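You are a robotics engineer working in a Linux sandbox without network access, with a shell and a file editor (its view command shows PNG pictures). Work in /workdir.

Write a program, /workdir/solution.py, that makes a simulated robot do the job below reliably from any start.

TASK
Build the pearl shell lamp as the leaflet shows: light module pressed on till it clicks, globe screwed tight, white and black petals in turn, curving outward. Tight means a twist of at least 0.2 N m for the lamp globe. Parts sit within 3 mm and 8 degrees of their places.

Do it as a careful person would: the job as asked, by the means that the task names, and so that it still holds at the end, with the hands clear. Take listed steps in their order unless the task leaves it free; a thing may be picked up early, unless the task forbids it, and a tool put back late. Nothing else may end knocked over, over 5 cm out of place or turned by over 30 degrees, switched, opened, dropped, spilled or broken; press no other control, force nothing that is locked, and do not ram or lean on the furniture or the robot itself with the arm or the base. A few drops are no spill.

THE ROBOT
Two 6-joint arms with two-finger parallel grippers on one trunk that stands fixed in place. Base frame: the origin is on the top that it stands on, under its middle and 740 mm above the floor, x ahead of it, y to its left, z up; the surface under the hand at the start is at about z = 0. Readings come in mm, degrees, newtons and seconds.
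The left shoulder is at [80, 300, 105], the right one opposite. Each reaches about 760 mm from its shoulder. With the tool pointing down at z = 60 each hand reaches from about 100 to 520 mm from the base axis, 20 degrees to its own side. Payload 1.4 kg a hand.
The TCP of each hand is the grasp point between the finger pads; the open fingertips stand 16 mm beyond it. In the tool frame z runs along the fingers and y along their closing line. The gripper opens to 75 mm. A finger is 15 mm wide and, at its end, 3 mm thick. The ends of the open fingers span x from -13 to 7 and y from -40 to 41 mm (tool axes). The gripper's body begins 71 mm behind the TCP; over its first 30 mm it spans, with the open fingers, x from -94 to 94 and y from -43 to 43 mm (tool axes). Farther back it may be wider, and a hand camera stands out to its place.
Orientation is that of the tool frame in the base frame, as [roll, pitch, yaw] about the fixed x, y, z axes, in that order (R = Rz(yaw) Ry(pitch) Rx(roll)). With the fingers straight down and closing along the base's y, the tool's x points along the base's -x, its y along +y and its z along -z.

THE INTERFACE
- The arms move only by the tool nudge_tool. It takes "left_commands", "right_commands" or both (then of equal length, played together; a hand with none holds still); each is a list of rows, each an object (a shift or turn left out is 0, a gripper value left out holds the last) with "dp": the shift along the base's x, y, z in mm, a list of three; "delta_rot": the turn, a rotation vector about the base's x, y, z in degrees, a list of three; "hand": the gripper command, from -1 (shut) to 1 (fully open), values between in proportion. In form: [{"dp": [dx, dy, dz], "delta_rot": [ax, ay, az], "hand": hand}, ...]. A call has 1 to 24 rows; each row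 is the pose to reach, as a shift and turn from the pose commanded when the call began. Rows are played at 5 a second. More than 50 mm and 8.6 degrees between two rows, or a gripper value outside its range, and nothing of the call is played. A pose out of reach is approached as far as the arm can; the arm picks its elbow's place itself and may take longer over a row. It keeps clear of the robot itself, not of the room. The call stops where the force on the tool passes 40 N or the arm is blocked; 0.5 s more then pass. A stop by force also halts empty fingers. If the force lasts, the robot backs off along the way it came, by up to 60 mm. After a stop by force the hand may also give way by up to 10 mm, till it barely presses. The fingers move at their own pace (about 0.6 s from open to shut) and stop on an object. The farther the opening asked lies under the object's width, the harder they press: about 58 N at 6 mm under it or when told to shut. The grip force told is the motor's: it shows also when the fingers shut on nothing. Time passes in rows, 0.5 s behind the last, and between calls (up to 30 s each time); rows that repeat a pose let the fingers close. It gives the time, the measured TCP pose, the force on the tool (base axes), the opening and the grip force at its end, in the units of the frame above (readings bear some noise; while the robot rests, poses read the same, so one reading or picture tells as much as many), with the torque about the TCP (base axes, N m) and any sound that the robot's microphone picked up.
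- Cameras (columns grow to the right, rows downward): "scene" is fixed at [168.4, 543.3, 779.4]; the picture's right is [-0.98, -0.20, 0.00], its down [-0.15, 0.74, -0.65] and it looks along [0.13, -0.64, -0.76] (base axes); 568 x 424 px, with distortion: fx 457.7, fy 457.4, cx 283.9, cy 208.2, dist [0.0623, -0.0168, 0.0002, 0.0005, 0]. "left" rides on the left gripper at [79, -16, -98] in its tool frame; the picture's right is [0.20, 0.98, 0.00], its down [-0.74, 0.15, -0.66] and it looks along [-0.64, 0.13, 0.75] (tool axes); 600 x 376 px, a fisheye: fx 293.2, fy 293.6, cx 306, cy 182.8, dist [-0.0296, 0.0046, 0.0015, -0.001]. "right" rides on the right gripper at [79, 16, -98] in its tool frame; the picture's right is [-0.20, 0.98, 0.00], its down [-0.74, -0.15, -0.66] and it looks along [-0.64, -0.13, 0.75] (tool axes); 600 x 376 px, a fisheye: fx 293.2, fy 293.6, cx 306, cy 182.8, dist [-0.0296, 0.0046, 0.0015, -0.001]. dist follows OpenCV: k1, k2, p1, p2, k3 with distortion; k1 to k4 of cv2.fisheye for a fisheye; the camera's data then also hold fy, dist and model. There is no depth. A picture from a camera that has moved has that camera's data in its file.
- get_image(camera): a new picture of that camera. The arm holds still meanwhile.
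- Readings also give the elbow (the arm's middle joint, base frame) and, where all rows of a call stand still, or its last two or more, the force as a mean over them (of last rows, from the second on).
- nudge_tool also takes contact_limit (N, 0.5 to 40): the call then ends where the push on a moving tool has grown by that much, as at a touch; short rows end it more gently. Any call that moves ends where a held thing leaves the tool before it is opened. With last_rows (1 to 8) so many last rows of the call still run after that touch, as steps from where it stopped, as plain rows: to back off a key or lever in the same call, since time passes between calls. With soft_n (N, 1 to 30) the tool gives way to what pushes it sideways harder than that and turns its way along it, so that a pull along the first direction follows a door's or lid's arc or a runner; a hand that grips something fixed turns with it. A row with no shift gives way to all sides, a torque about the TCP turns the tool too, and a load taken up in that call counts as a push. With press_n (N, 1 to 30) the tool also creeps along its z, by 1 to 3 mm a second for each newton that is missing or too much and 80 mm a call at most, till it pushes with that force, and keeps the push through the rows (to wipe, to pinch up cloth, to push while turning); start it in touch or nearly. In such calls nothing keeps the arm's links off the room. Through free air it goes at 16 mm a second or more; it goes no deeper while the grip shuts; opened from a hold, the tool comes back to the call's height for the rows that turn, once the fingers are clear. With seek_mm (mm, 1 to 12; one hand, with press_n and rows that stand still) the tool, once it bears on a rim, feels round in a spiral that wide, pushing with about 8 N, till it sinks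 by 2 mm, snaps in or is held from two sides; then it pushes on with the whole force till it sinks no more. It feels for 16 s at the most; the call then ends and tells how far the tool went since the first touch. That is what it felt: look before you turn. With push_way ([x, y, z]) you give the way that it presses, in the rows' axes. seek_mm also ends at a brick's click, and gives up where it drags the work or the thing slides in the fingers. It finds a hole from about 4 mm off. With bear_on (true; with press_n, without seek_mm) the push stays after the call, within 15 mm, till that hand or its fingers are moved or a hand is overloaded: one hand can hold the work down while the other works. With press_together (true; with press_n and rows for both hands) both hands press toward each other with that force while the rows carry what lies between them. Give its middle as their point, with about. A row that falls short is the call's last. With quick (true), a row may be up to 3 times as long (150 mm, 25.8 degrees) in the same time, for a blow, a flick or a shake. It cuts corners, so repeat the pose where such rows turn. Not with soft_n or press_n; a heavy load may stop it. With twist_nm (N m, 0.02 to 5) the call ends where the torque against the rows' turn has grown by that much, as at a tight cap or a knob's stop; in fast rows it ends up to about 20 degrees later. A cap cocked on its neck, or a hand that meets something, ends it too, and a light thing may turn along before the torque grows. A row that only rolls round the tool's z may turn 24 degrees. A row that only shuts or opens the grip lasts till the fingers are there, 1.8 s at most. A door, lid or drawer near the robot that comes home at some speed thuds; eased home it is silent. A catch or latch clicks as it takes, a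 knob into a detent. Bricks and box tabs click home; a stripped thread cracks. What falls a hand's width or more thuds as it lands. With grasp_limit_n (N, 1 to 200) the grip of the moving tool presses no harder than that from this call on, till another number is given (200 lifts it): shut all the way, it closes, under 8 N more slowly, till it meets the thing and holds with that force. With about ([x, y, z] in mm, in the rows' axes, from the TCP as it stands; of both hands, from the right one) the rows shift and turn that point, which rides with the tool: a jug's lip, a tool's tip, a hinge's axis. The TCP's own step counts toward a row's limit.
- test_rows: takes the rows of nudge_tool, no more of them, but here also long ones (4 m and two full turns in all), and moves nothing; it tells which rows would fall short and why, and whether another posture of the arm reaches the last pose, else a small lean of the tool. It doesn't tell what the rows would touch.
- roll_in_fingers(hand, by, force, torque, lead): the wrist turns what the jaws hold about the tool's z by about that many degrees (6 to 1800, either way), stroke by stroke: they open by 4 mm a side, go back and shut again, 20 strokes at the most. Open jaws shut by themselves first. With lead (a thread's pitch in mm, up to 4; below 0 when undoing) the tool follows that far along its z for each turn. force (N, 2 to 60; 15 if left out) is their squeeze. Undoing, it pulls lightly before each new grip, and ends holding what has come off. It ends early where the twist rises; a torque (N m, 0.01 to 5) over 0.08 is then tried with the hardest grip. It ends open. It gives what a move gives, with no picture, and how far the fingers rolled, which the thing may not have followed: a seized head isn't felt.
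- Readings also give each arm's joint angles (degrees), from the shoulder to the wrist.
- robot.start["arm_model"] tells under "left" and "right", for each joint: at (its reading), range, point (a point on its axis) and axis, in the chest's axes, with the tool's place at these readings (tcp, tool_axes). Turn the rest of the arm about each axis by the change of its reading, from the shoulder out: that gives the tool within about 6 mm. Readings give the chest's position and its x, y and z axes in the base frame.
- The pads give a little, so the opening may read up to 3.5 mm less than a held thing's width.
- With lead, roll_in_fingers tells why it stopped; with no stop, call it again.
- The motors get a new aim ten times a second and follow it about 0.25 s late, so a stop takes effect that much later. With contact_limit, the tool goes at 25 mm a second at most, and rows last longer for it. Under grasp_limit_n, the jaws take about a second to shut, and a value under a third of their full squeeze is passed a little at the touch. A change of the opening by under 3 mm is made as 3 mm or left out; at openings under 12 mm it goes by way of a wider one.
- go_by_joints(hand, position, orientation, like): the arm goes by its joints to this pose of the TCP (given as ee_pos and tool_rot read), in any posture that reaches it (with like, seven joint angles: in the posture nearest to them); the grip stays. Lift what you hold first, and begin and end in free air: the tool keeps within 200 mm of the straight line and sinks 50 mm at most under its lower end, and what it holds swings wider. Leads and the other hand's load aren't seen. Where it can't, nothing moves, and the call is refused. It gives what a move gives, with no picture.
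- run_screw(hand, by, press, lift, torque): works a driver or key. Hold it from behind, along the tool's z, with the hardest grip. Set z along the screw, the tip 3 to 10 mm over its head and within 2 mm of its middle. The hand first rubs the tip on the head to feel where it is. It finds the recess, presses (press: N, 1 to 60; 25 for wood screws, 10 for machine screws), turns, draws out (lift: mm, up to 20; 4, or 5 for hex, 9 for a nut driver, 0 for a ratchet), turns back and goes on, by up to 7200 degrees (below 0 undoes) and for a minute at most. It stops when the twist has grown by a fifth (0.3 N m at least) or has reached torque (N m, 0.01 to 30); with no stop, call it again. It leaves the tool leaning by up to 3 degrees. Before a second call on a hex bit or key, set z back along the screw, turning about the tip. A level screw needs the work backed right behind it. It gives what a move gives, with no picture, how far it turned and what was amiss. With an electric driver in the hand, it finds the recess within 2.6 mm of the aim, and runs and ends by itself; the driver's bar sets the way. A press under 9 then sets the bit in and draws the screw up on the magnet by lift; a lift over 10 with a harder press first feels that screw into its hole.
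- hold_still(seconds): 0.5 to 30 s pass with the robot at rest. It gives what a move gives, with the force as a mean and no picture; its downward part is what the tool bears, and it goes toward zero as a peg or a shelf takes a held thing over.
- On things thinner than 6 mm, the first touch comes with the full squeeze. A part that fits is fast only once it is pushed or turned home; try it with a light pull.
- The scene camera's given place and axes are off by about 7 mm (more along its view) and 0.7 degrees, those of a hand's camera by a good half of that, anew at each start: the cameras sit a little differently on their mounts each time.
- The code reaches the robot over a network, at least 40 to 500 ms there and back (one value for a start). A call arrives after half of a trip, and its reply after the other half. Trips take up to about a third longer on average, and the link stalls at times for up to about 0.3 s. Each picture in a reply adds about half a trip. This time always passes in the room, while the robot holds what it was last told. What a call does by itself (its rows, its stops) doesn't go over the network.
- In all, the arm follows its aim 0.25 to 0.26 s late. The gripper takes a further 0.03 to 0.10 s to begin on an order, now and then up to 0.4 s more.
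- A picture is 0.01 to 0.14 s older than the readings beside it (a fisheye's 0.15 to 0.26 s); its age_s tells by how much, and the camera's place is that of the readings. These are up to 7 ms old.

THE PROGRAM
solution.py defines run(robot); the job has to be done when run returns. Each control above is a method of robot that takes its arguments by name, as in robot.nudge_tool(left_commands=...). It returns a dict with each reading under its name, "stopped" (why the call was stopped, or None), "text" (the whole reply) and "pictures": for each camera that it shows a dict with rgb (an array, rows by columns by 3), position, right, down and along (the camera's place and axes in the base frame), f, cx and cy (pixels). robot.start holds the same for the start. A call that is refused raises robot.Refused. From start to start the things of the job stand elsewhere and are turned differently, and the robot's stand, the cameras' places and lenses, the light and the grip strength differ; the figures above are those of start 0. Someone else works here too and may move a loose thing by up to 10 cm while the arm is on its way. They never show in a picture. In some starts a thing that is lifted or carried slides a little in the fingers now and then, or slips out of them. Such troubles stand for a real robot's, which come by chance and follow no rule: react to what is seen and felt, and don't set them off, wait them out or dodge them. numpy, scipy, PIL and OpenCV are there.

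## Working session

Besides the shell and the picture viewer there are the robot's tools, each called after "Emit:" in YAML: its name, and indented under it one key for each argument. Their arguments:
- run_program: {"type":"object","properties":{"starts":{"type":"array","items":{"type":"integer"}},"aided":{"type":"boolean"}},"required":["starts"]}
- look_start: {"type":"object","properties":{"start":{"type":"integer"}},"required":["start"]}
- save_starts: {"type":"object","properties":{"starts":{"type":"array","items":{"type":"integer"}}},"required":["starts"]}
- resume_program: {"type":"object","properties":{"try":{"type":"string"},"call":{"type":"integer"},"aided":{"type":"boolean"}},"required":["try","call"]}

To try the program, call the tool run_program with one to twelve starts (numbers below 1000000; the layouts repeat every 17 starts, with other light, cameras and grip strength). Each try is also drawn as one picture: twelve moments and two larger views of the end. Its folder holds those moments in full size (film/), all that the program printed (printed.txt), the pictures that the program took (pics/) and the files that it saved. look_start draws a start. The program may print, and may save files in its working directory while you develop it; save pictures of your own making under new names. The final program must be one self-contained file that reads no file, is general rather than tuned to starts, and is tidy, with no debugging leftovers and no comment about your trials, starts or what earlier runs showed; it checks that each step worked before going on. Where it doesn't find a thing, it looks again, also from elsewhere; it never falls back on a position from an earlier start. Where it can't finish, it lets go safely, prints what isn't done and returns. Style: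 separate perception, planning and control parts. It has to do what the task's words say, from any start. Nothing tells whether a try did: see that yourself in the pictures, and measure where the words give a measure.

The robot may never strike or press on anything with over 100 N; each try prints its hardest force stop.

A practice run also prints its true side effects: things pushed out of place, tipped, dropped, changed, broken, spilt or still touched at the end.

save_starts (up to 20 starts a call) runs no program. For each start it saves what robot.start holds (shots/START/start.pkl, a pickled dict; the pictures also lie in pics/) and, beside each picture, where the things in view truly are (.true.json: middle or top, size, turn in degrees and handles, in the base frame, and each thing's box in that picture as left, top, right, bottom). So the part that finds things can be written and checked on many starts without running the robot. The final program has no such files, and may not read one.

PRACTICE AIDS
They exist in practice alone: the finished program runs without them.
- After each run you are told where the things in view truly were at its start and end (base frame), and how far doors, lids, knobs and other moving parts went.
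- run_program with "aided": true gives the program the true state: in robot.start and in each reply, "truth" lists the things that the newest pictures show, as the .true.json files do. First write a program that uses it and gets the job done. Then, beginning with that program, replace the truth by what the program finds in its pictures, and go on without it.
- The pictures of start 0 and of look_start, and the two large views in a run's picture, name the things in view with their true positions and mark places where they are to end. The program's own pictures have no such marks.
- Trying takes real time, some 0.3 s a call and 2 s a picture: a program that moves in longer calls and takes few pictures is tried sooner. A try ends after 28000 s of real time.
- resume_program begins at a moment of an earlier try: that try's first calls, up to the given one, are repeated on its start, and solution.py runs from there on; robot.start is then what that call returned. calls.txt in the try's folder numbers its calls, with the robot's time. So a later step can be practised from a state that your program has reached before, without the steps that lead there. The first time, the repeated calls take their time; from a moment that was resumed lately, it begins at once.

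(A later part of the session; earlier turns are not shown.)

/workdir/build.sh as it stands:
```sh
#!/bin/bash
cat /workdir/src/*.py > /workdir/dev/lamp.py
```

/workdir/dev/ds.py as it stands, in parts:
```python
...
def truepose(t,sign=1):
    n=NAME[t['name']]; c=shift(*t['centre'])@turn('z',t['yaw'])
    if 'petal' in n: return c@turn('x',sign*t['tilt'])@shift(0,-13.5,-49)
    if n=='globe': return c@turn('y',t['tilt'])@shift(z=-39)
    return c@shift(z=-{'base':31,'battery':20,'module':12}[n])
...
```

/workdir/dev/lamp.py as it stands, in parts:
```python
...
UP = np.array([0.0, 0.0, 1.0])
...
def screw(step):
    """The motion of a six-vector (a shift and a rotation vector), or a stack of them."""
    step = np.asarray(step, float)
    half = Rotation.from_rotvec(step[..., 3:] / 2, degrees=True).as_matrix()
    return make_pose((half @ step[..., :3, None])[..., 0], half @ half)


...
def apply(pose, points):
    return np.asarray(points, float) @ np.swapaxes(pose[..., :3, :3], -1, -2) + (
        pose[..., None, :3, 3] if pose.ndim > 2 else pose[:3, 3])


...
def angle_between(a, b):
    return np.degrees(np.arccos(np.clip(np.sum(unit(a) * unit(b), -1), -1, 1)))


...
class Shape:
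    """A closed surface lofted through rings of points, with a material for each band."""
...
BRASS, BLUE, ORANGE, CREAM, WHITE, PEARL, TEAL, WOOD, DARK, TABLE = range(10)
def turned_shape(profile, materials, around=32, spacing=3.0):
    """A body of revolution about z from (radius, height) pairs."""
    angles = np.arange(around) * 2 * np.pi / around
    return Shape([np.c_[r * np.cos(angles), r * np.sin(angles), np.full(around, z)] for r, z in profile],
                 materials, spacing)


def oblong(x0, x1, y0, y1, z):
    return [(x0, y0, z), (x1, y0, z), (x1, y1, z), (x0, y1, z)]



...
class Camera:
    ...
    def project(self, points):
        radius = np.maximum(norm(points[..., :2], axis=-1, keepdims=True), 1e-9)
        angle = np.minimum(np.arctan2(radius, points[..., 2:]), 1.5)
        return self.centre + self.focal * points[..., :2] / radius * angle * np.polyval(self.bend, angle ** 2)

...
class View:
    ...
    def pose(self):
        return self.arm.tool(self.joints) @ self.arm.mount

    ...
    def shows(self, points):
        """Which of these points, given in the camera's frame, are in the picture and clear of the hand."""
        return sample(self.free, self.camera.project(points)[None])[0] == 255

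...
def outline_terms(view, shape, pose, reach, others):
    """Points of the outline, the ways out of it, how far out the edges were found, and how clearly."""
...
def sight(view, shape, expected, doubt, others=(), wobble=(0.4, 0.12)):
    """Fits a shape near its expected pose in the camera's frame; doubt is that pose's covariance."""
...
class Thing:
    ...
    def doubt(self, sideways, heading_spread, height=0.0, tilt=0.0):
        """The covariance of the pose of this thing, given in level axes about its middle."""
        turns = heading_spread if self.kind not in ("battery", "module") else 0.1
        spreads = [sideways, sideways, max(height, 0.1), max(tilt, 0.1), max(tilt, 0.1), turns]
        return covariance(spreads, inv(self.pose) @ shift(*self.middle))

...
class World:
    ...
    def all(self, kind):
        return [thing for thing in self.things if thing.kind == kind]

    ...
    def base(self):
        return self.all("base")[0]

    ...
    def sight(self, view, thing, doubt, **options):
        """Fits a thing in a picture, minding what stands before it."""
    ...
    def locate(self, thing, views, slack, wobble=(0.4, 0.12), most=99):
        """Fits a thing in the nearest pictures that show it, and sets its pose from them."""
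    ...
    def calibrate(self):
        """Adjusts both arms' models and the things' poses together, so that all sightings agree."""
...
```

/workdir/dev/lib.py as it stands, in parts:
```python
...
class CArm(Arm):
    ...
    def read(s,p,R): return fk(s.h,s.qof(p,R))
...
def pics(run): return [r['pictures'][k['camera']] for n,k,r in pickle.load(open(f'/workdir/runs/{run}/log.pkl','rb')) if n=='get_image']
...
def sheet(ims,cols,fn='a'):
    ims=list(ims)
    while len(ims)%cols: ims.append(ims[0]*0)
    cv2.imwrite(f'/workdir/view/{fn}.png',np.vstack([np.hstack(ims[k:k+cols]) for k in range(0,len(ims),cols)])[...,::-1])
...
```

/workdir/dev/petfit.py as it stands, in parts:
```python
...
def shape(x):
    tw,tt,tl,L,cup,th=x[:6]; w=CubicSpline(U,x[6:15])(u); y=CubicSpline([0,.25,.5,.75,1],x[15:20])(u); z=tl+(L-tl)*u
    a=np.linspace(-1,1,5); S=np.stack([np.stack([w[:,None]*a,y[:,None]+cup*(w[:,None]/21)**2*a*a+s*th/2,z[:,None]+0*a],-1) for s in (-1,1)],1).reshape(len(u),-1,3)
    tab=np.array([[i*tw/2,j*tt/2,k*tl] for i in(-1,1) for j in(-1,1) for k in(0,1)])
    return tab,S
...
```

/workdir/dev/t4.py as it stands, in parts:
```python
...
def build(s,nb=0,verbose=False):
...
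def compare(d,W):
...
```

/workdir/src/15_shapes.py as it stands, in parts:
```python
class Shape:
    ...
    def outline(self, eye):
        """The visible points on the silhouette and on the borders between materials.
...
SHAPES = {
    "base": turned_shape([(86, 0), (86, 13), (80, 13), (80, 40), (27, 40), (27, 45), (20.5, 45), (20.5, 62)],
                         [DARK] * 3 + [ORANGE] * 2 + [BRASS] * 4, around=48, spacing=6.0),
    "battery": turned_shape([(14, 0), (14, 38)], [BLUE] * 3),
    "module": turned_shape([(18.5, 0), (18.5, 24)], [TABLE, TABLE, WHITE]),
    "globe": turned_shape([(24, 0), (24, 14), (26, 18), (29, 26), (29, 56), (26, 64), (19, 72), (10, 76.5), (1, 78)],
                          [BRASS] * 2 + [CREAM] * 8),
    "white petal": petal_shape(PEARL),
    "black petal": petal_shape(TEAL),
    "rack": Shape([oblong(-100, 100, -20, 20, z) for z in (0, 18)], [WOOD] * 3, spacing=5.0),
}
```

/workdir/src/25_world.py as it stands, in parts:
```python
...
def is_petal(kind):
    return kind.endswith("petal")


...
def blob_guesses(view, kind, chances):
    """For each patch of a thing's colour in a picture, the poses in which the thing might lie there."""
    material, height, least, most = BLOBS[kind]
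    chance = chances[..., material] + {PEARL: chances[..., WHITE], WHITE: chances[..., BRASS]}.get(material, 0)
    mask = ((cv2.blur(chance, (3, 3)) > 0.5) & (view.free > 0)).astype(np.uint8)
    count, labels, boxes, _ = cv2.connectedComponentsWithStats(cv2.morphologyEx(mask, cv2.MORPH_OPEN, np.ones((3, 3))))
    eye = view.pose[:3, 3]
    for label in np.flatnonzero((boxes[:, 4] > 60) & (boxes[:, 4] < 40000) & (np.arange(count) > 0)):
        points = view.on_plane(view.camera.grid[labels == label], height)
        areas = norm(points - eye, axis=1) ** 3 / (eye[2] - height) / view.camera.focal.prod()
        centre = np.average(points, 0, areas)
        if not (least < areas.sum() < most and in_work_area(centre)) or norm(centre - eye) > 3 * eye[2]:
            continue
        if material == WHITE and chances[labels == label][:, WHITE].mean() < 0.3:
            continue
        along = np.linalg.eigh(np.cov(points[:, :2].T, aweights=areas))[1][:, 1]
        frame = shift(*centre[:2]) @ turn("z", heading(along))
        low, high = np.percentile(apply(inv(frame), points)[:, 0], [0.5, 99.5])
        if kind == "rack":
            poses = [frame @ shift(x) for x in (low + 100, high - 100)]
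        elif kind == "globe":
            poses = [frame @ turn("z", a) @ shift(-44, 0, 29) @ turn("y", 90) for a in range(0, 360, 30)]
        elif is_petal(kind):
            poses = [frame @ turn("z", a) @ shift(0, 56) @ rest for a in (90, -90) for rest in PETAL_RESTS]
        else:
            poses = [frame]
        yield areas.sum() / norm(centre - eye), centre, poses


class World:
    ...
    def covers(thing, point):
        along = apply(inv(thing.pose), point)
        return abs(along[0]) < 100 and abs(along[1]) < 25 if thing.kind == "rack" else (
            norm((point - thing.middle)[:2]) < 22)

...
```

View /workdir/view/a.png

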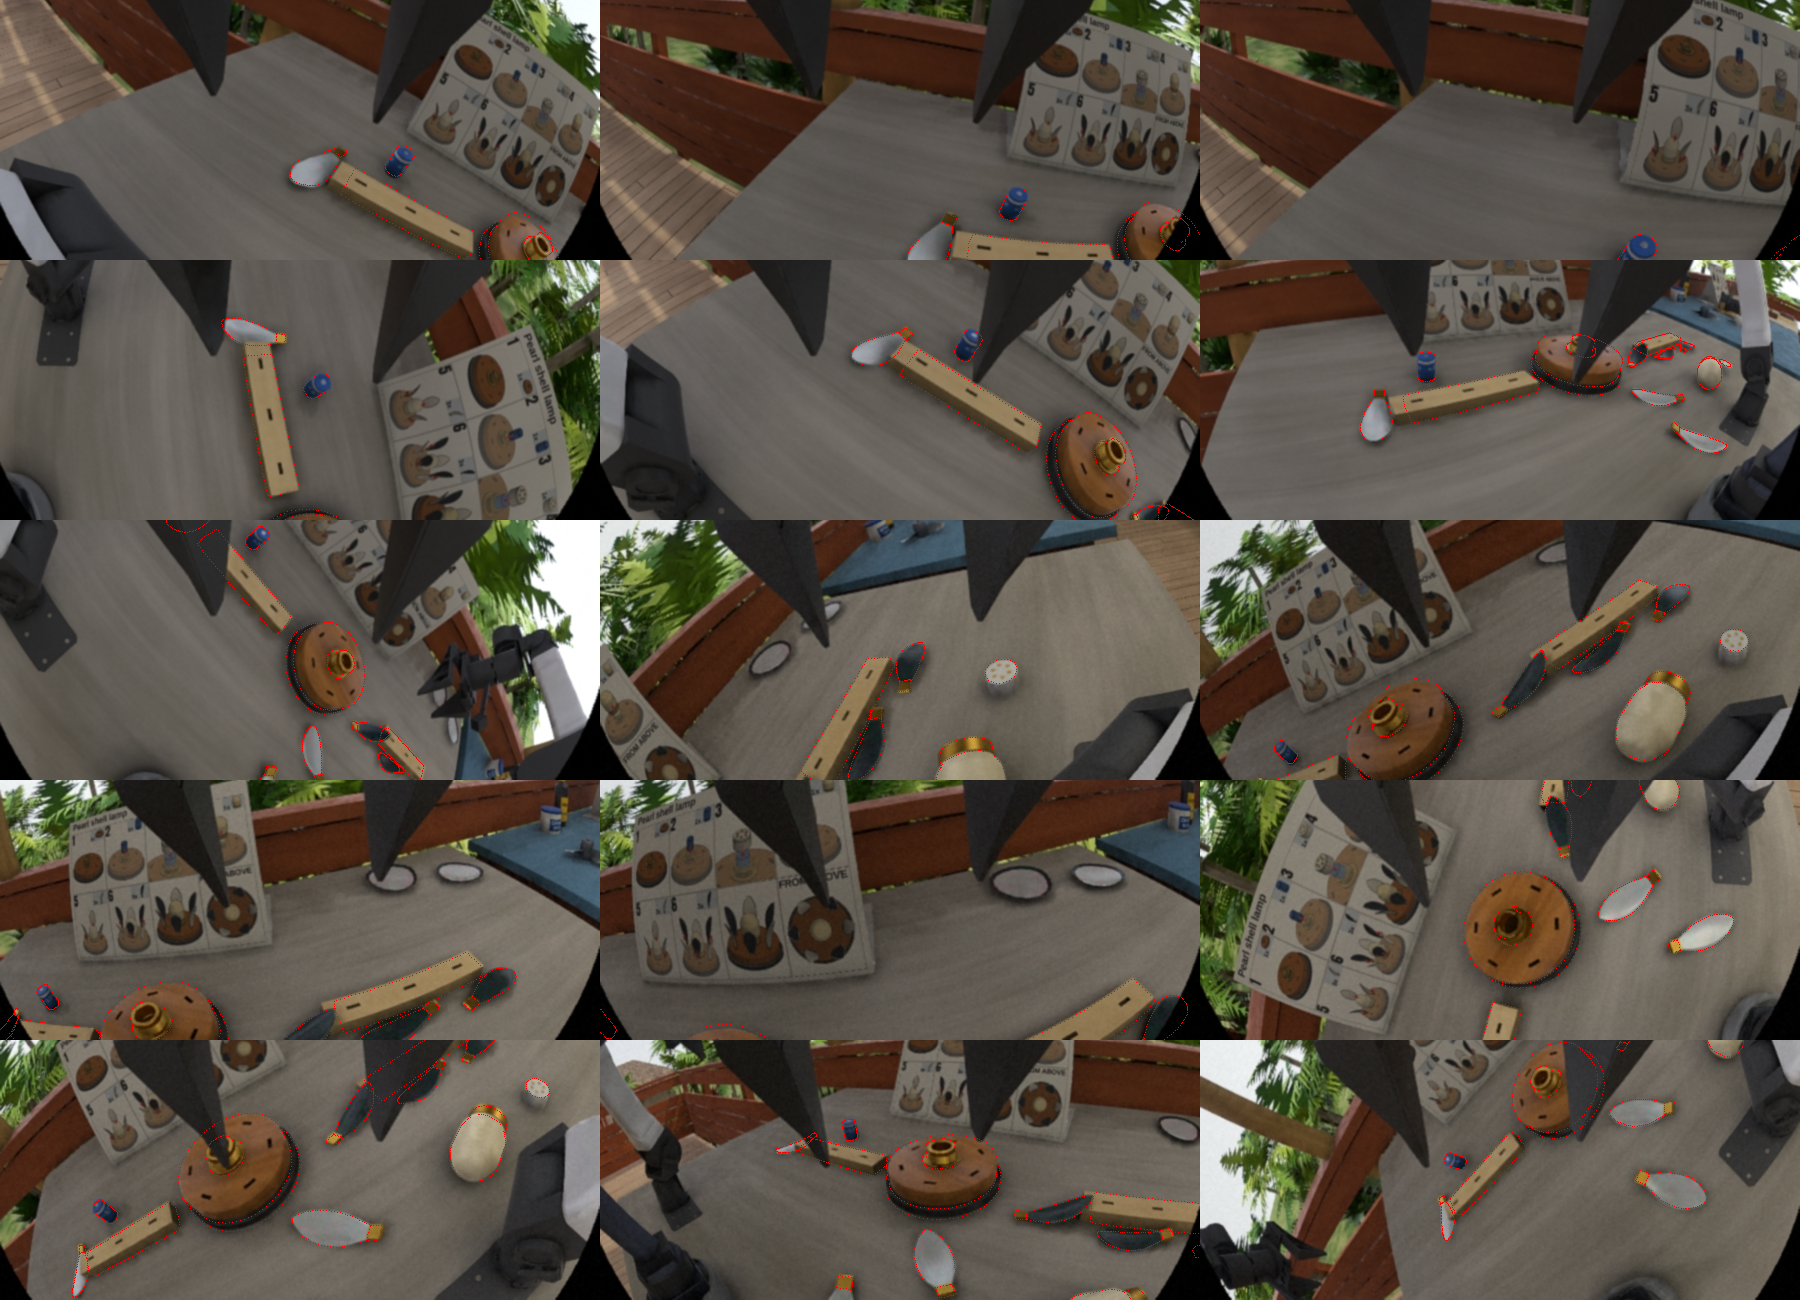

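```bash
cd /workdir/dev; export OMP_NUM_THREADS=1 OPENBLAS_NUM_THREADS=1; (python t4.py 103 104 105 106 107 108 > /tmp/a.txt 2>&1 & python t4.py 109 110 111 112 113 > /tmp/b.txt 2>&1; wait); cat /tmp/a.txt /tmp/b.txt | sed 's/np.float64//g' | grep -v '^    \['
```

```text
103 mount [(0.99), (0.97), (0.95), (0.91), (0.96), (1.0), (1.0), (0.99)] base views [6, 4] t [0.8 1.2 9.5 2.8] missing []
   gauge [ 0.3 -1.1 -0. ]  ba:0.4(6.1/12) gl:0.9(3.1/5) ba:1.2(5.9/6) mo:2.0(8.3/9) wh:2.6/-1(6.5/8) wh:1.7/2(6.4/7) wh:3.9/2(4.0/6) bl:2.6/3(5.9/8) bl:2.6/0(3.8/5) bl:6.6/2(3.9/6)  racks [((6.1), 10), ((3.9), 9)]
104 mount [(0.84), (0.98), (0.92), (1.0), (0.97), (0.99), (1.0), (0.99)] base views [1, 3] t [0.8 0.9 8.9 2.9] missing []
   gauge [-0.4  0.4  0. ]  ba:0.4(3.0/6) gl:1.5(7.3/10) ba:1.3(5.3/6) mo:2.8(7.3/8) wh:1.2/-1(6.1/8) wh:1.8/-1(6.0/10) wh:2.4/1(3.9/5) bl:3.5/-0(4.6/6) bl:4.5/-1(3.4/5) bl:5.2/3(5.5/10)  racks [((4.9), 8), ((4.9), 8)]
105 mount [(1.0), (0.98), (0.94), (1.0), (0.91), (0.99), (1.0), (0.93)] base views [4, 4] t [ 0.9  1.3 12.3  3.4] missing []
   gauge [-2.1  0.8  0.1]  ba:0.7(5.7/12) gl:0.5(4.7/7) ba:3.2(5.2/6) mo:2.4(11.1/13) wh:2.6/2(5.0/7) wh:2.6/-0(8.2/11) wh:0.7/1(5.1/6) bl:2.9/0(7.0/10) bl:2.6/0(5.1/6) bl:1.8/2(3.1/4)  racks [((4.7), 8), ((4.8), 8)]
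106 mount [(0.92), (0.99), (0.99), (0.99), (0.94), (0.98), (0.98), (1.0)] base views [4, 3] t [ 0.9  1.1 11.3  3.3] missing []
   gauge [-0.1  1.8 -0.3]  ba:1.0(3.7/7) gl:1.0(9.8/12) ba:0.3(5.1/6) mo:4.3(6.7/7) wh:3.0/0(6.8/10) wh:2.1/-0(9.3/11) wh:2.5/-1(6.1/7) bl:8.2/3(5.0/7) bl:4.3/3(3.8/6) bl:4.2/-2(2.2/7)  racks [((6.1), 10), ((3.2), 8)]
107 mount [(0.99), (0.98), (0.99), (0.99), (0.94), (0.99), (1.0), (1.0)] base views [6, 3] t [ 0.9  1.2 12.3  2.9] missing []
   gauge [ 0.5 -0.7  0.2]  ba:0.7(6.4/12) gl:1.8(3.6/5) ba:1.9(6.0/6) mo:1.3(4.9/5) wh:6.0/1(7.2/8) wh:4.2/-1(4.8/7) wh:1.4/0(2.8/5) bl:2.9/1(4.0/5) bl:1.6/0(5.2/7) bl:6.7/2(5.3/8)  racks [((4.8), 9), ((5.9), 9)]
108 mount [(1.0), (0.99), (0.98), (0.98), (0.92), (1.0), (0.99), (1.0)] base views [5, 2] t [0.8 1.1 7.5 2.6] missing []
   gauge [-1.4  1.4  0. ]  ba:0.5(6.9/12) gl:0.6(5.1/6) ba:2.1(6.9/7) mo:0.7(2.8/3) wh:2.0/1(4.2/5) wh:2.1/2(5.3/7) wh:0.7/3(3.0/4) bl:6.9/1(2.9/4) bl:1.0/-0(3.7/6) bl:2.5/0(2.4/7)  racks [((5.7), 8), ((2.5), 7)]
109 mount [(1.0), (1.0), (0.98), (1.0), (0.91), (1.0), (1.0), (0.95)] base views [3, 2] t [0.9 0.8 8.9 3. ] missing []
   gauge [-4.2  1.6 -0.3]  ba:1.8(2.9/5) gl:2.4(10.7/13) ba:0.5(12.0/14) mo:2.6(6.4/7) wh:4.0/1(7.1/8) wh:2.1/1(7.6/10) wh:1.9/2(7.1/12) bl:2.5/-2(7.2/8) bl:2.9/-0(5.1/7) bl:4.7/2(3.6/6)  racks [((4.5), 9), ((5.2), 9)]
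110 mount [(1.0), (0.98), (0.98), (0.99), (0.89), (0.99), (0.98), (0.97)] base views [5, 0] t [ 0.9  1.  12.5  2.8] missing []
   gauge [-1.4 -2.1  0. ]  ba:0.8(3.4/7) gl:0.8(4.6/6) ba:2.2(3.4/5) mo:0.9(2.9/3) wh:0.7/0(3.8/5) wh:3.1/-1(3.4/5) wh:3.1/-1(3.5/5) bl:3.8/0(6.7/8) bl:6.4/0(10.2/13) bl:7.1/2(9.3/12)  racks [((7.2), 11), ((3.3), 6)]
  second pass ['module']
111 mount [(1.0), (0.98), (0.97), (0.92), (0.93), (0.99), (0.98), (0.97)] base views [4, 2] t [ 1.   1.  12.4  3.4] missing ['module']
   gauge [-0.9 -2.9  0.6]  ba:1.8(4.0/8) gl:0.5(4.6/6) ba:0.8(5.7/6) wh:1.6/1(4.1/6) wh:2.7/-1(3.2/4) wh:360.6/0(7.3/13) bl:3.2/-1(5.6/7) bl:1.3/0(6.0/8) bl:263.5/-46(0.9/6)  racks [((7.0), 10), ((2.6), 6)]
112 mount [(0.99), (0.99), (0.99), (1.0), (0.99), (1.0), (0.98), (0.97)] base views [0, 5] t [0.9 1.1 7.5 2.6] missing []
   gauge [-0.   1.1 -0.1]  ba:2.2(4.0/7) gl:4.8(2.4/5) ba:0.8(6.6/7) mo:2.8(5.9/6) wh:3.8/-0(11.4/13) wh:0.5/2(4.5/6) wh:1.4/0(3.3/4) bl:8.7/1(4.5/5) bl:6.4/1(4.6/6) bl:11.9/1(3.7/5)  racks [((6.9), 11), ((3.8), 6)]
113 mount [(1.0), (1.0), (1.0), (0.98), (0.99), (1.0), (0.95), (0.99)] base views [4, 2] t [ 0.9  0.9 11.8  2.9] missing []
   gauge [-0.6  0.7 -0.2]  ba:0.9(3.4/6) gl:0.4(11.2/14) ba:3.0(5.9/6) mo:2.1(5.7/8) wh:1.9/1(7.4/8) wh:1.6/3(4.0/7) wh:2.6/3(1.8/6) bl:4.4/0(6.8/9) bl:0.5/1(5.4/6) bl:2.4/2(5.5/8)  racks [((6.7), 10), ((4.1), 7)]
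```

```bash
cd /workdir/dev; cat > dims.py <<'E'
from t4 import *
import lamp
def fitdims(views,pose,make,x0,sig,free,reaches):
    x=np.r_[np.zeros(6),x0].astype(float)
    for reach in reaches:
        sh=make(x[6:]); T=pose@screw(x[:6]); J=[];R=[];Wt=[]
        sh2=[make(x[6:]+.01*np.eye(len(x0))[k]) for k in range(len(x0))]
        if any(len(s.edge_points)!=len(sh.edge_points) for s in sh2): x[6:]+=.03; continue
        from scipy.spatial import cKDTree; tr=cKDTree(sh.edge_points)
        for v in views:
            rel=inv(v.pose)@T
            if norm(apply(rel,sh.middle))>450 or apply(rel,sh.middle)[2]<80: continue
            t=outline_terms(v,sh,rel,reach,())
            if t is None: continue
            p,w,m,c,share,_=t; sc=293/norm(apply(rel,p),axis=1)[:,None]; i=tr.query(p)[1]
            J.append(np.c_[w,np.cross(p,w)/57.3,np.array([((s.edge_points[i]-p)*w).sum(1)/.01 for s in sh2]).T]*sc); R.append(m); Wt.append(c*share)
        if not J: return None
        J,R,Wt=map(np.concatenate,(J,R,Wt)); P=np.diag(1/np.r_[free,sig]**2); st=np.zeros(len(x))
        for k in range(3):
            w=Wt/(1+((R-J@st)/(reach/2))**2); st=np.linalg.solve((J.T*w)@J+P,(J.T*w)@R)
        x+=st
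    return x[6:]
U=[9,9,.01,.01,.01,9]
for s in map(int,sys.argv[1:]):
    d,W,V,S=build(s,1)
    for t in W.things: W.locate(t,V,3)
    W.calibrate(); compare(d,W)
    for t in W.all('rack'): print('rack',t.middle,fitdims(V,t.pose,lambda x:Shape([oblong(-x[0]/2,x[0]/2,-x[1]/2,x[1]/2,z) for z in (0,x[2])],[WOOD]*3,5),[210,36,18],[20,5,5],U,[16,16,10,6,4,3,3]))
    print('base',fitdims(V,W.base.pose,lambda x:turned_shape([(x[0],0),(x[0],x[1]),(x[2],x[1]),(x[2],x[3]),(x[4],40),(x[4],x[5]),(x[6],x[5]),(x[6],x[7])],[DARK]*3+[ORANGE]*2+[BRASS]*4,48,6),[86,13,80,40,27,45,20.5,62],[2]*8,[.01]*6,[4,3,3]))
    print('battery',fitdims(V,W.all('battery')[0].pose,lambda x:turned_shape([(x[0],0),(x[0],x[1])],[BLUE]*3),[14,38],[2]*2,U,[4,3,3]))
    for t in W.all('module'): print('module',fitdims(V,t.pose,lambda x:turned_shape([(x[0],0),(x[0],x[1])],[TABLE,TABLE,WHITE]),[18.5,24],[2]*2,U,[4,3,3]))
    print('globe',fitdims(V,W.all('globe')[0].pose,lambda x:turned_shape([(x[0],0),(x[0],x[1]),(x[2],x[1]+.5),(x[3],20),(x[4],26),(x[4],54),(x[5],62),(x[6],70),(x[7],75),(1,x[8])],[BRASS]*2+[CREAM]*9),[24,14,24,27,29,27,21,12,78],[2]*9,[9,9,9,.01,9,.01],[4,3,3]))
E
export OMP_NUM_THREADS=1 OPENBLAS_NUM_THREADS=1; (python dims.py 103 105 107 > /tmp/a.txt 2>&1 & python dims.py 102 106 113 > /tmp/b.txt 2>&1; wait); cat /tmp/a.txt /tmp/b.txt | sed 's/np.float64//g' | grep -v mount | sort
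```

```text
   gauge [ 1.7 -1.6  0.2]  ba:0.3(8.7/23) gl:1.1(19.2/25) ba:1.5(8.9/9) mo:3.2(9.9/14) wh:2.2/-0(15.9/20) wh:2.9/2(5.5/12) wh:376.4/0(11.2/20) bl:2.4/2(12.7/21) bl:0.7/0(14.4/18) bl:310.1/-12(0.7/8)  racks [((5.1), 10), ((17.5), 30)]
   gauge [ 2.4 -0.5  0.2]  ba:1.7(10.7/28) gl:0.7(7.5/10) ba:1.4(13.4/17) mo:0.7(12.6/17) wh:3.9/1(11.9/14) wh:4.9/-0(11.0/17) wh:1.4/1(9.1/16) bl:2.5/-0(10.2/14) bl:8.0/2(9.9/16) bl:0.9/0(14.3/22)  racks [((14.2), 27), ((9.7), 19)]
   gauge [ 3.4  3.2 -0.2]  ba:0.4(9.4/27) gl:1.4(9.6/16) ba:2.2(15.2/18) mo:1.5(8.4/11) wh:1.2/2(12.4/17) wh:3.9/1(6.2/13) wh:3.9/-1(7.4/13) bl:3.9/2(11.3/16) bl:2.7/2(14.0/21) bl:3.4/-0(8.6/18)  racks [((10.8), 26), ((9.7), 23)]
   gauge [ 3.9 -0.2 -0.2]  ba:0.5(10.9/29) gl:0.3(6.5/10) ba:0.7(14.6/17) mo:2.5(14.8/18) wh:4.2/-1(14.2/18) wh:1.5/0(14.1/19) wh:6.2/2(8.4/12) bl:2.3/1(10.3/13) bl:2.0/1(13.7/22) bl:4.6/3(6.9/12)  racks [((13.8), 25), ((8.1), 22)]
   gauge [ 4.2  2.8 -0.3]  ba:0.9(9.0/23) gl:1.3(19.1/25) ba:0.8(14.7/17) mo:3.7(18.5/21) wh:2.3/-0(18.9/24) wh:1.5/-0(13.2/17) wh:2.8/1(15.8/23) bl:8.3/3(10.8/16) bl:2.3/3(6.1/13) bl:4.9/-2(7.2/22)  racks [((14.0), 22), ((12.7), 23)]
   gauge [0.6 0.2 0.1]  ba:0.3(10.3/28) gl:0.3(9.1/16) ba:1.7(10.5/13) mo:3.2(21.0/28) wh:1.8/1(13.4/17) wh:2.0/1(15.4/24) wh:2.3/0(18.9/26) bl:2.2/1(13.9/17) bl:0.6/0(9.0/13) bl:3.7/0(11.5/21)  racks [((11.6), 21), ((10.5), 20)]
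base [86.1 13.1 80.1 40.1 27.1 45.1 20.6 62.1]
base [86.1 13.1 80.1 40.1 27.1 45.1 20.6 62.1]
base [86.1 13.1 80.1 40.1 27.1 45.1 20.6 62.1]
base [86.1 13.1 80.1 40.1 27.1 45.1 20.6 62.1]
base [86.1 13.1 80.1 40.1 27.1 45.1 20.6 62.1]
base [86.1 13.1 80.1 40.1 27.1 45.1 20.6 62.1]
battery [13.4 41.3]
battery [13.5 39.4]
battery [13.5 39.5]
battery [13.6 40.1]
battery [13.7 38. ]
battery [13.8 37.2]
globe [24.2 13.9 28.5 28.7 28.9 26.  21.9 17.7 78. ]
globe [24.3 13.5 24.6 28.  29.4 26.2 21.5 17.5 80.5]
globe [24.6 13.9 29.2 29.1 28.9 25.8 21.9 12.4 76.7]
globe [24.6 14.1 25.3 28.4 29.1 25.5 21.4 17.5 78. ]
globe [24.7 13.7 24.7 27.7 29.3 25.9 21.8 17.1 79.1]
globe [24.9 14.1 26.6 27.7 29.4 26.6 21.7 18.1 79.9]
module [18.2 20.1]
module [18.3 22. ]
module [18.5 22. ]
module [18.5 22.3]
module [18.5 23.9]
module [18.5 25.5]
rack [ 356.5 -210.4    9.3] [218.5  39.   20. ]
rack [ 356.5 -360.6    8.9] [218.7  40.2  17. ]
rack [ 357.1 -210.5    8.8] [218.9  41.3  17. ]
rack [ 357.4 -431.2    8.9] [219.7  41.1  16.7]
rack [ 358.6 -230.4    9.2] [219.9  39.8  18.8]
rack [355.2 332.    8.7] [220.8  40.4  17. ]
rack [355.4 159.5   9.1] [218.7  40.1  18.5]
rack [356.3 109.1   9. ] [220.3  39.9  18.5]
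rack [357.2 -10.8   9.2] [219.1  39.5  19.2]
rack [357.5 510.9   9.1] [221.5  40.2  17.9]
rack [358.4 312.9   9.1] [220.6  39.6  18.9]
rack [359.  310.1   9.1] [219.2  39.3  19.5]
```

```bash
cd /workdir; python - <<'E'
s=open('src/15_shapes.py').read()
s=s.replace('oblong(-100, 100, -20, 20, z)','oblong(-110, 110, -20, 20, z)').replace('[(14, 0), (14, 38)]','[(13.6, 0), (13.6, 39)]')
s=s.replace('''[(24, 0), (24, 14), (26, 18), (29, 26), (29, 56), (26, 64), (19, 72), (10, 76.5), (1, 78)],
                          [BRASS] * 2 + [CREAM] * 8)''','''[(24.5, 0), (24.5, 14), (27.8, 20), (29.2, 26), (29.2, 54), (26, 62), (21.7, 70), (16, 75),
                           (1, 78)], [BRASS] * 2 + [CREAM] * 8)''')
open('src/15_shapes.py','w').write(s)
s=open('src/25_world.py').read()
s=s.replace('(low + 100, high - 100)','(low + 110, high - 110)').replace('abs(along[0]) < 100','abs(along[0]) < 110')
open('src/25_world.py','w').write(s)
E
./build.sh; cd dev; python - <<'E'
s=open('dims.py').read()
s=s.replace("sh2=[make(x[6:]+.01*np.eye(len(x0))[k]) for k in range(len(x0))]","sh2=[make(x[6:]+.01*np.eye(len(x0))[k]) for k in range(len(x0))]")
s=s.replace("27,45,20.5,62],[2]*8","27,45,20.5,62],[2]*8").replace("(x[6],x[7])],[DARK]*3+[ORANGE]*2+[BRASS]*4,48,6)","(x[6],x[7])],[DARK]*3+[ORANGE]*2+[BRASS]*4,48,16)")
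a=s.index("    for t in W.all('rack')"); b=s.index("    print('base'"); s=s[:a]+s[b:]
a=s.index("    print('battery'"); s=s[:a]+'''    TT=[t for t in d['things'] if t['name'] in NAME]
    for t in W.things:
        if is_petal(t.kind):
            u=min([u for u in TT if NAME[u['name']]==t.kind],key=lambda u:norm(t.middle-u['centre'])); G=truepose([u for u in TT if u['name']=='lamp base'][0]); e=apply(inv(t.pose),np.array(u['centre'])+W.base.pose[:3,3]-G[:3,3])
            print('P',t.kind,e,u['tilt'],u['centre'][2],'roll',round(90-angle_between(t.pose[:3,0],UP)),'up',round(t.pose[2,1],1),'low',apply(t.pose,t.shape.points)[:,2].min().round(1))
'''
open('dims.py','w').write(s)
E
export OMP_NUM_THREADS=1 OPENBLAS_NUM_THREADS=1; (python dims.py 103 105 107 > /tmp/a.txt 2>&1 & python dims.py 102 106 113 > /tmp/b.txt 2>&1; wait); cat /tmp/a.txt /tmp/b.txt | sed 's/np.float64//g' | grep -v mount | sort
```

```text
   gauge [ 1.4 -1.7  0.2]  ba:0.4(8.7/23) gl:0.9(19.1/24) ba:1.5(8.9/9) mo:2.7(9.8/14) wh:2.1/-0(16.0/20) wh:2.7/2(5.6/12) wh:376.7/0(11.1/20) bl:2.0/2(12.7/21) bl:0.7/0(14.0/17) bl:311.3/-12(0.7/8)  racks [((19.9), 31), ((5.6), 10)]
   gauge [ 2.5 -0.4  0.2]  ba:1.6(10.5/28) gl:0.9(8.0/10) ba:1.2(14.9/17) mo:0.8(12.6/17) wh:3.9/1(11.9/14) wh:4.8/-0(11.1/17) wh:1.3/1(9.2/16) bl:2.6/-0(10.1/14) bl:7.6/2(9.9/16) bl:0.9/0(14.4/22)  racks [((14.5), 26), ((11.1), 20)]
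   gauge [ 3.6  3.2 -0.3]  ba:0.3(9.5/27) gl:1.6(10.4/16) ba:2.1(15.0/18) mo:2.1(8.4/11) wh:1.2/2(12.4/17) wh:4.0/1(6.2/13) wh:3.4/-1(8.7/13) bl:4.3/2(11.3/16) bl:2.8/2(14.0/21) bl:3.3/0(8.6/18)  racks [((13.0), 26), ((10.8), 23)]
   gauge [ 3.9 -0.1 -0.2]  ba:0.5(11.1/29) gl:0.4(7.1/10) ba:0.7(14.4/17) mo:2.6(14.9/18) wh:4.3/-1(14.2/18) wh:1.4/0(14.1/19) wh:6.3/2(8.5/12) bl:2.4/1(10.4/13) bl:2.1/1(13.6/22) bl:4.8/3(7.0/12)  racks [((15.6), 25), ((10.8), 21)]
   gauge [ 4.2  3.  -0.3]  ba:0.8(8.9/23) gl:1.0(19.4/25) ba:0.9(14.4/17) mo:3.3(18.6/21) wh:1.9/-0(18.9/24) wh:2.1/-0(13.1/17) wh:2.9/1(15.8/23) bl:8.0/3(10.8/16) bl:2.2/3(6.2/13) bl:4.4/-2(7.4/22)  racks [((15.7), 23), ((14.3), 23)]
   gauge [0.9 0.1 0.1]  ba:0.3(10.4/28) gl:0.4(10.3/16) ba:1.8(10.4/13) mo:3.1(20.7/28) wh:1.9/1(13.4/17) wh:2.0/1(15.5/24) wh:2.3/0(18.9/26) bl:2.0/1(13.9/17) bl:0.6/0(9.0/13) bl:3.8/0(11.7/21)  racks [((13.3), 22), ((11.2), 20)]
P black petal [ 0.1 12.9 47.1] 108 10.0 roll 0 up 0.9 low -0.7
P black petal [ 0.4 12.3 47.7] 108 10.0 roll -3 up 0.9 low -0.9
P black petal [ 0.7 14.6 47.1] 108 10.0 roll -4 up 0.9 low -3.2
P black petal [ 0.9 18.2 50.6] 89 16.0 roll 3 up 1.0 low -7.0
P black petal [ 1.1 12.5 46.6] 108 10.0 roll 2 up 0.9 low -1.4
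P black petal [ 1.4 14.2 45.6] 108 10.0 roll 5 up 0.9 low -3.8
P black petal [ 1.7 10.6 45. ] 75 2.0 roll 4 up -1.0 low -5.5
P black petal [ 1.8 18.2 44. ] 108 10.0 roll -1 up 0.9 low -7.3
P black petal [ 2.2 16.1 48.5] 108 10.0 roll 16 up 0.9 low -8.9
P black petal [ 3.4 14.7 45.2] 108 10.0 roll 4 up 0.9 low -4.9
P black petal [-0.3 12.9 48.7] 108 10.0 roll -1 up 0.9 low -0.3
P black petal [-0.8 13.3 48.7] 108 10.0 roll 4 up 0.9 low -1.0
P black petal [-0.9 10.7 47.3] 108 10.0 roll -2 up 1.0 low 0.5
P black petal [-1.  15.  46.3] 91 16.0 roll -14 up 1.0 low -1.8
P black petal [-1.4 12.1 48.6] 108 10.0 roll -2 up 0.9 low -0.2
P black petal [-1.8 16.5 47.9] 108 10.0 roll -4 up 0.9 low -5.3
P black petal [-4.2 21.  46.3] 108 10.0 roll -7 up 0.9 low -10.7
P black petal [287.3 129.2  13.5] 108 10.0 roll 22 up -0.9 low -17.2
P white petal [ 0.1 11.9 48.2] 108 10.0 roll 0 up 0.9 low 0.5
P white petal [ 0.6 15.2 46.3] 108 10.0 roll 2 up 0.9 low -3.4
P white petal [ 0.7 12.3 48.8] 108 10.0 roll 1 up 0.9 low -0.1
P white petal [ 0.8 14.4 47.3] 108 10.0 roll 3 up 0.9 low -2.9
P white petal [ 1.1 15.7 48.2] 108 10.0 roll -3 up 1.0 low -2.9
P white petal [ 1.2 17.  47.6] 108 10.0 roll -1 up 1.0 low -4.6
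P white petal [ 1.8 14.8 46.4] 108 10.0 roll 0 up 1.0 low -2.4
P white petal [ 2.7 12.3 46.7] 108 10.0 roll 2 up 1.0 low -0.9
P white petal [-0.1 12.1 46.8] 108 10.0 roll 2 up 1.0 low 0.3
P white petal [-0.1 13.7 47.5] 108 10.0 roll -2 up 0.9 low -2.0
P white petal [-0.2 10.  46.6] 108 10.0 roll 1 up 0.9 low 1.7
P white petal [-0.2 13.3 46.8] 108 10.0 roll 1 up 0.9 low -1.7
P white petal [-0.3 11.6 48.4] 108 10.0 roll -1 up 0.9 low 0.4
P white petal [-0.8 15.5 45.9] 108 10.0 roll 3 up 0.9 low -3.6
P white petal [-1.2 15.2 47.1] 108 10.0 roll -2 up 1.0 low -2.6
P white petal [-129.4  -89.3 -290.4] 108 10.0 roll 3 up 0.9 low -2.8
P white petal [-2.4 15.5 48.9] 108 10.0 roll -3 up 0.9 low -3.7
P white petal [-2.4 17.6 46.1] 108 10.0 roll -1 up 0.9 low -6.1
base [85.5 17.8 79.2 39.  27.1 43.3 20.2 60.8]
base [85.6 17.9 79.3 38.9 27.1 43.  20.7 60.3]
base [85.7 18.1 79.3 39.2 27.1 43.5 20.3 61. ]
base [85.7 18.6 79.3 40.3 26.7 45.1 20.7 61.8]
base [85.8 19.  79.1 39.7 27.  44.4 21.3 60.6]
base [86.1 17.4 79.5 38.7 27.  42.8 20.8 60.3]
```

```bash
cd /workdir; sed -i 's/\[(86, 0), (86, 13), (80, 13), (80, 40), (27, 40), (27, 45), (20.5, 45), (20.5, 62)\]/[(85.8, 0), (85.8, 18), (79.4, 18), (79.4, 39.4), (27, 40), (27, 43.5), (20.6, 43.5),\n                          (20.6, 61)]/' src/15_shapes.py; ./build.sh; cd dev; cat > t5.py <<'E'
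from t4 import *
ims=[]
for s in map(int,sys.argv[1:]):
    d,W,V,S=build(s,1)
    for t in W.things: W.locate(t,V,3)
    W.calibrate()
    for t in W.things:
        if not is_petal(t.kind): continue
        v=min([v for v in V if v.shows(apply(inv(v.pose)@t.pose,t.shape.points)).all()],key=lambda v:norm(v.pose[:3,3]-t.middle))
        f=W.sight(v,t,t.doubt(2,2,.5,2)); T=f.pose; U=v.camera.project(apply(T,t.shape.outline(inv(T)[:3,3])[0])); c=(U.min(0)+U.max(0))/2; k=400/(np.ptp(U,axis=0).max()*1.15)
        im=cv2.warpAffine(v.rgb,np.array([[k,0,200-k*c[0]],[0,k,200-k*c[1]]]),(400,400),flags=cv2.INTER_CUBIC); im=(255*(im/255)**.8).astype(np.uint8)
        for u in (U-c)*k+200: cv2.circle(im,tuple(np.round(u).astype(int)),1,(255,0,0),-1)
        cv2.putText(im,'%.1f'%apply(t.pose,t.shape.points)[:,2].min(),(5,20),0,.6,(255,255,0)); ims.append(im)
lib.sheet(ims,4)
E
rm -f ../view/a.png; python t5.py 106 107 >/dev/null
```

```text
(no output)
```

View /workdir/view/a.png

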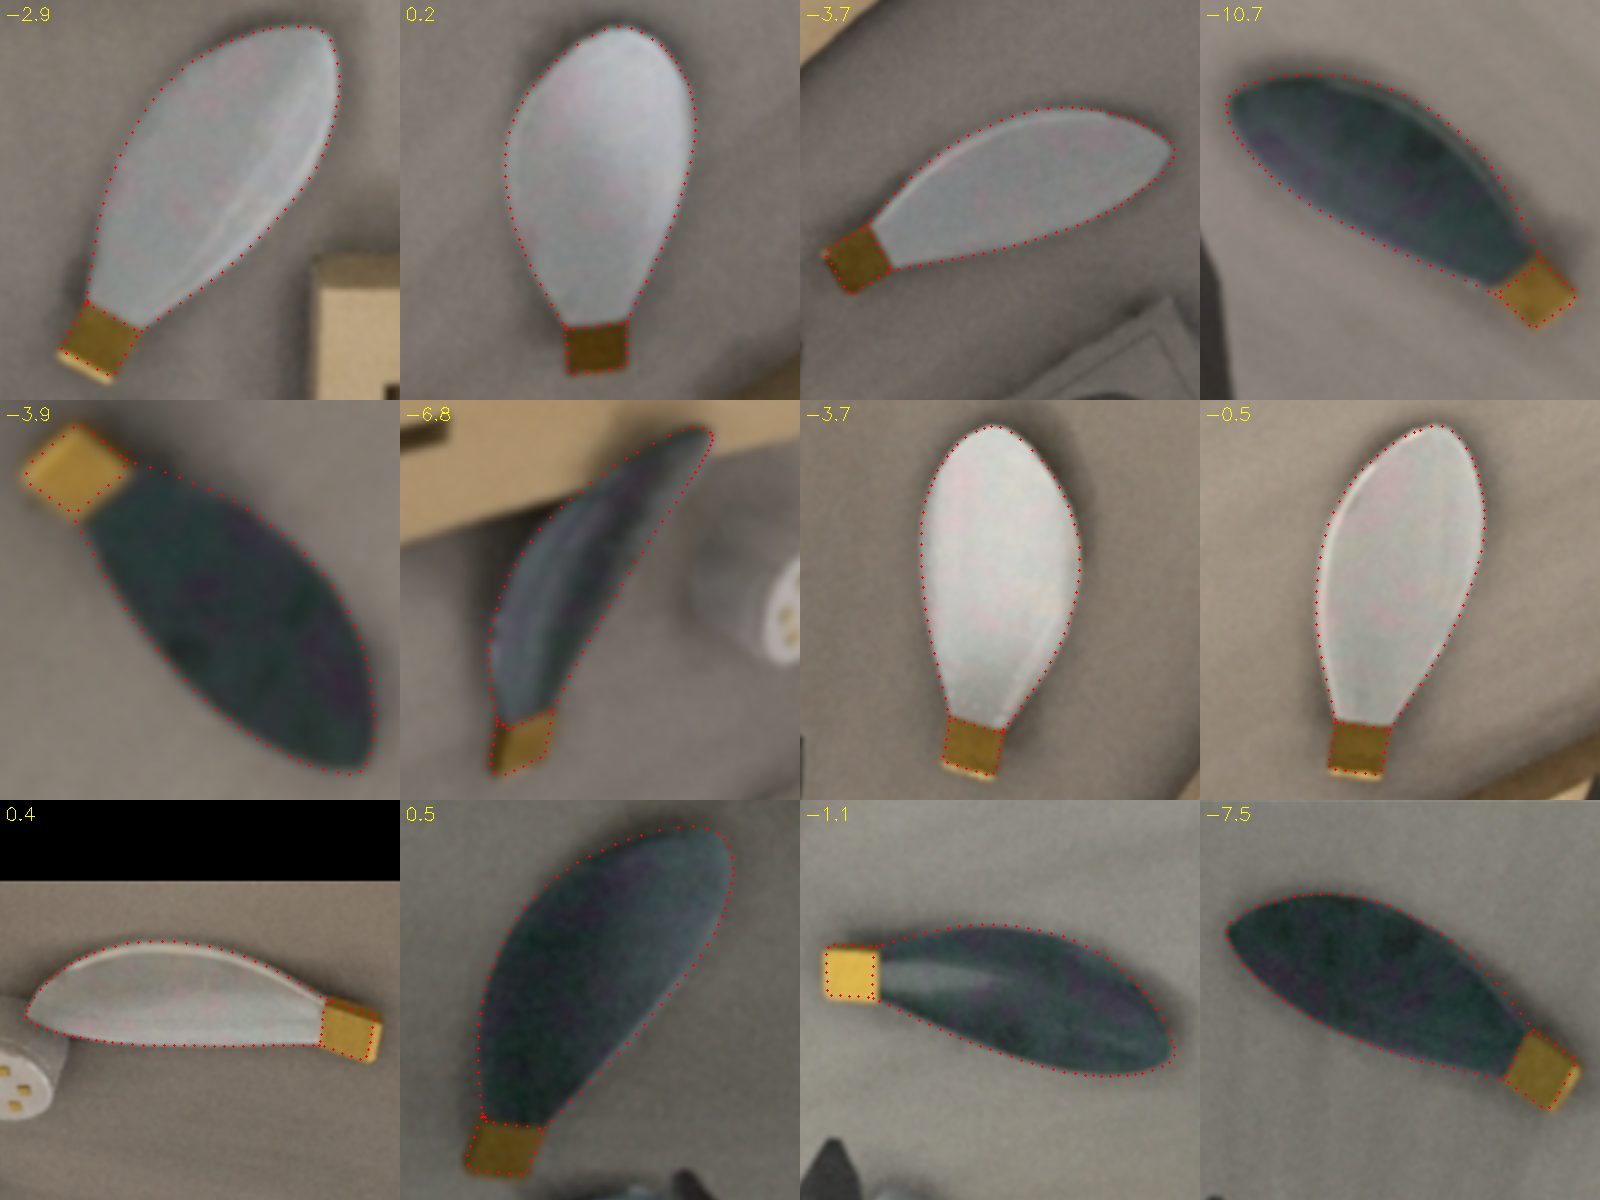

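```bash
cd /workdir/dev; ls ../runs; python - <<'E'
import lib,cv2,numpy as np,pickle
ims=[]
for run in ('024_start30','025_start30','027_start30'):
    try: P=lib.pics(run)
    except Exception as e: print(e); continue
    print(run,len(P)); ims+=[cv2.resize(p['rgb'][0:240,150:450][::-1,::-1],None,fx=1.5,fy=1.5,interpolation=cv2.INTER_CUBIC) for p in P[-6:]]
lib.sheet(ims[:12],4)
E
```

```text
002_start1
003_start7
004_start7
005_start7
006_start13
006_start30
007_start30
008_start30
009_start30
009_start49
010_start30
011_start30
012_start30
013_start30
014_start30
015_start30
016_start30
017_start30
018_start30
019_start30
020_start30
021_start30
022_start30
023_start30
024_start30
025_start30
026_start30
027_start30
028_start30
029_start30
030_start30
031_start30
031_start49
031_start7
032_start30
033_start30
034_start30
035_start30
036_start30
037_start102
037_start103
037_start104
037_start105
037_start106
037_start107
037_start108
037_start109
037_start110
037_start111
037_start112
037_start113
024_start30 15
025_start30 15
027_start30 3
```

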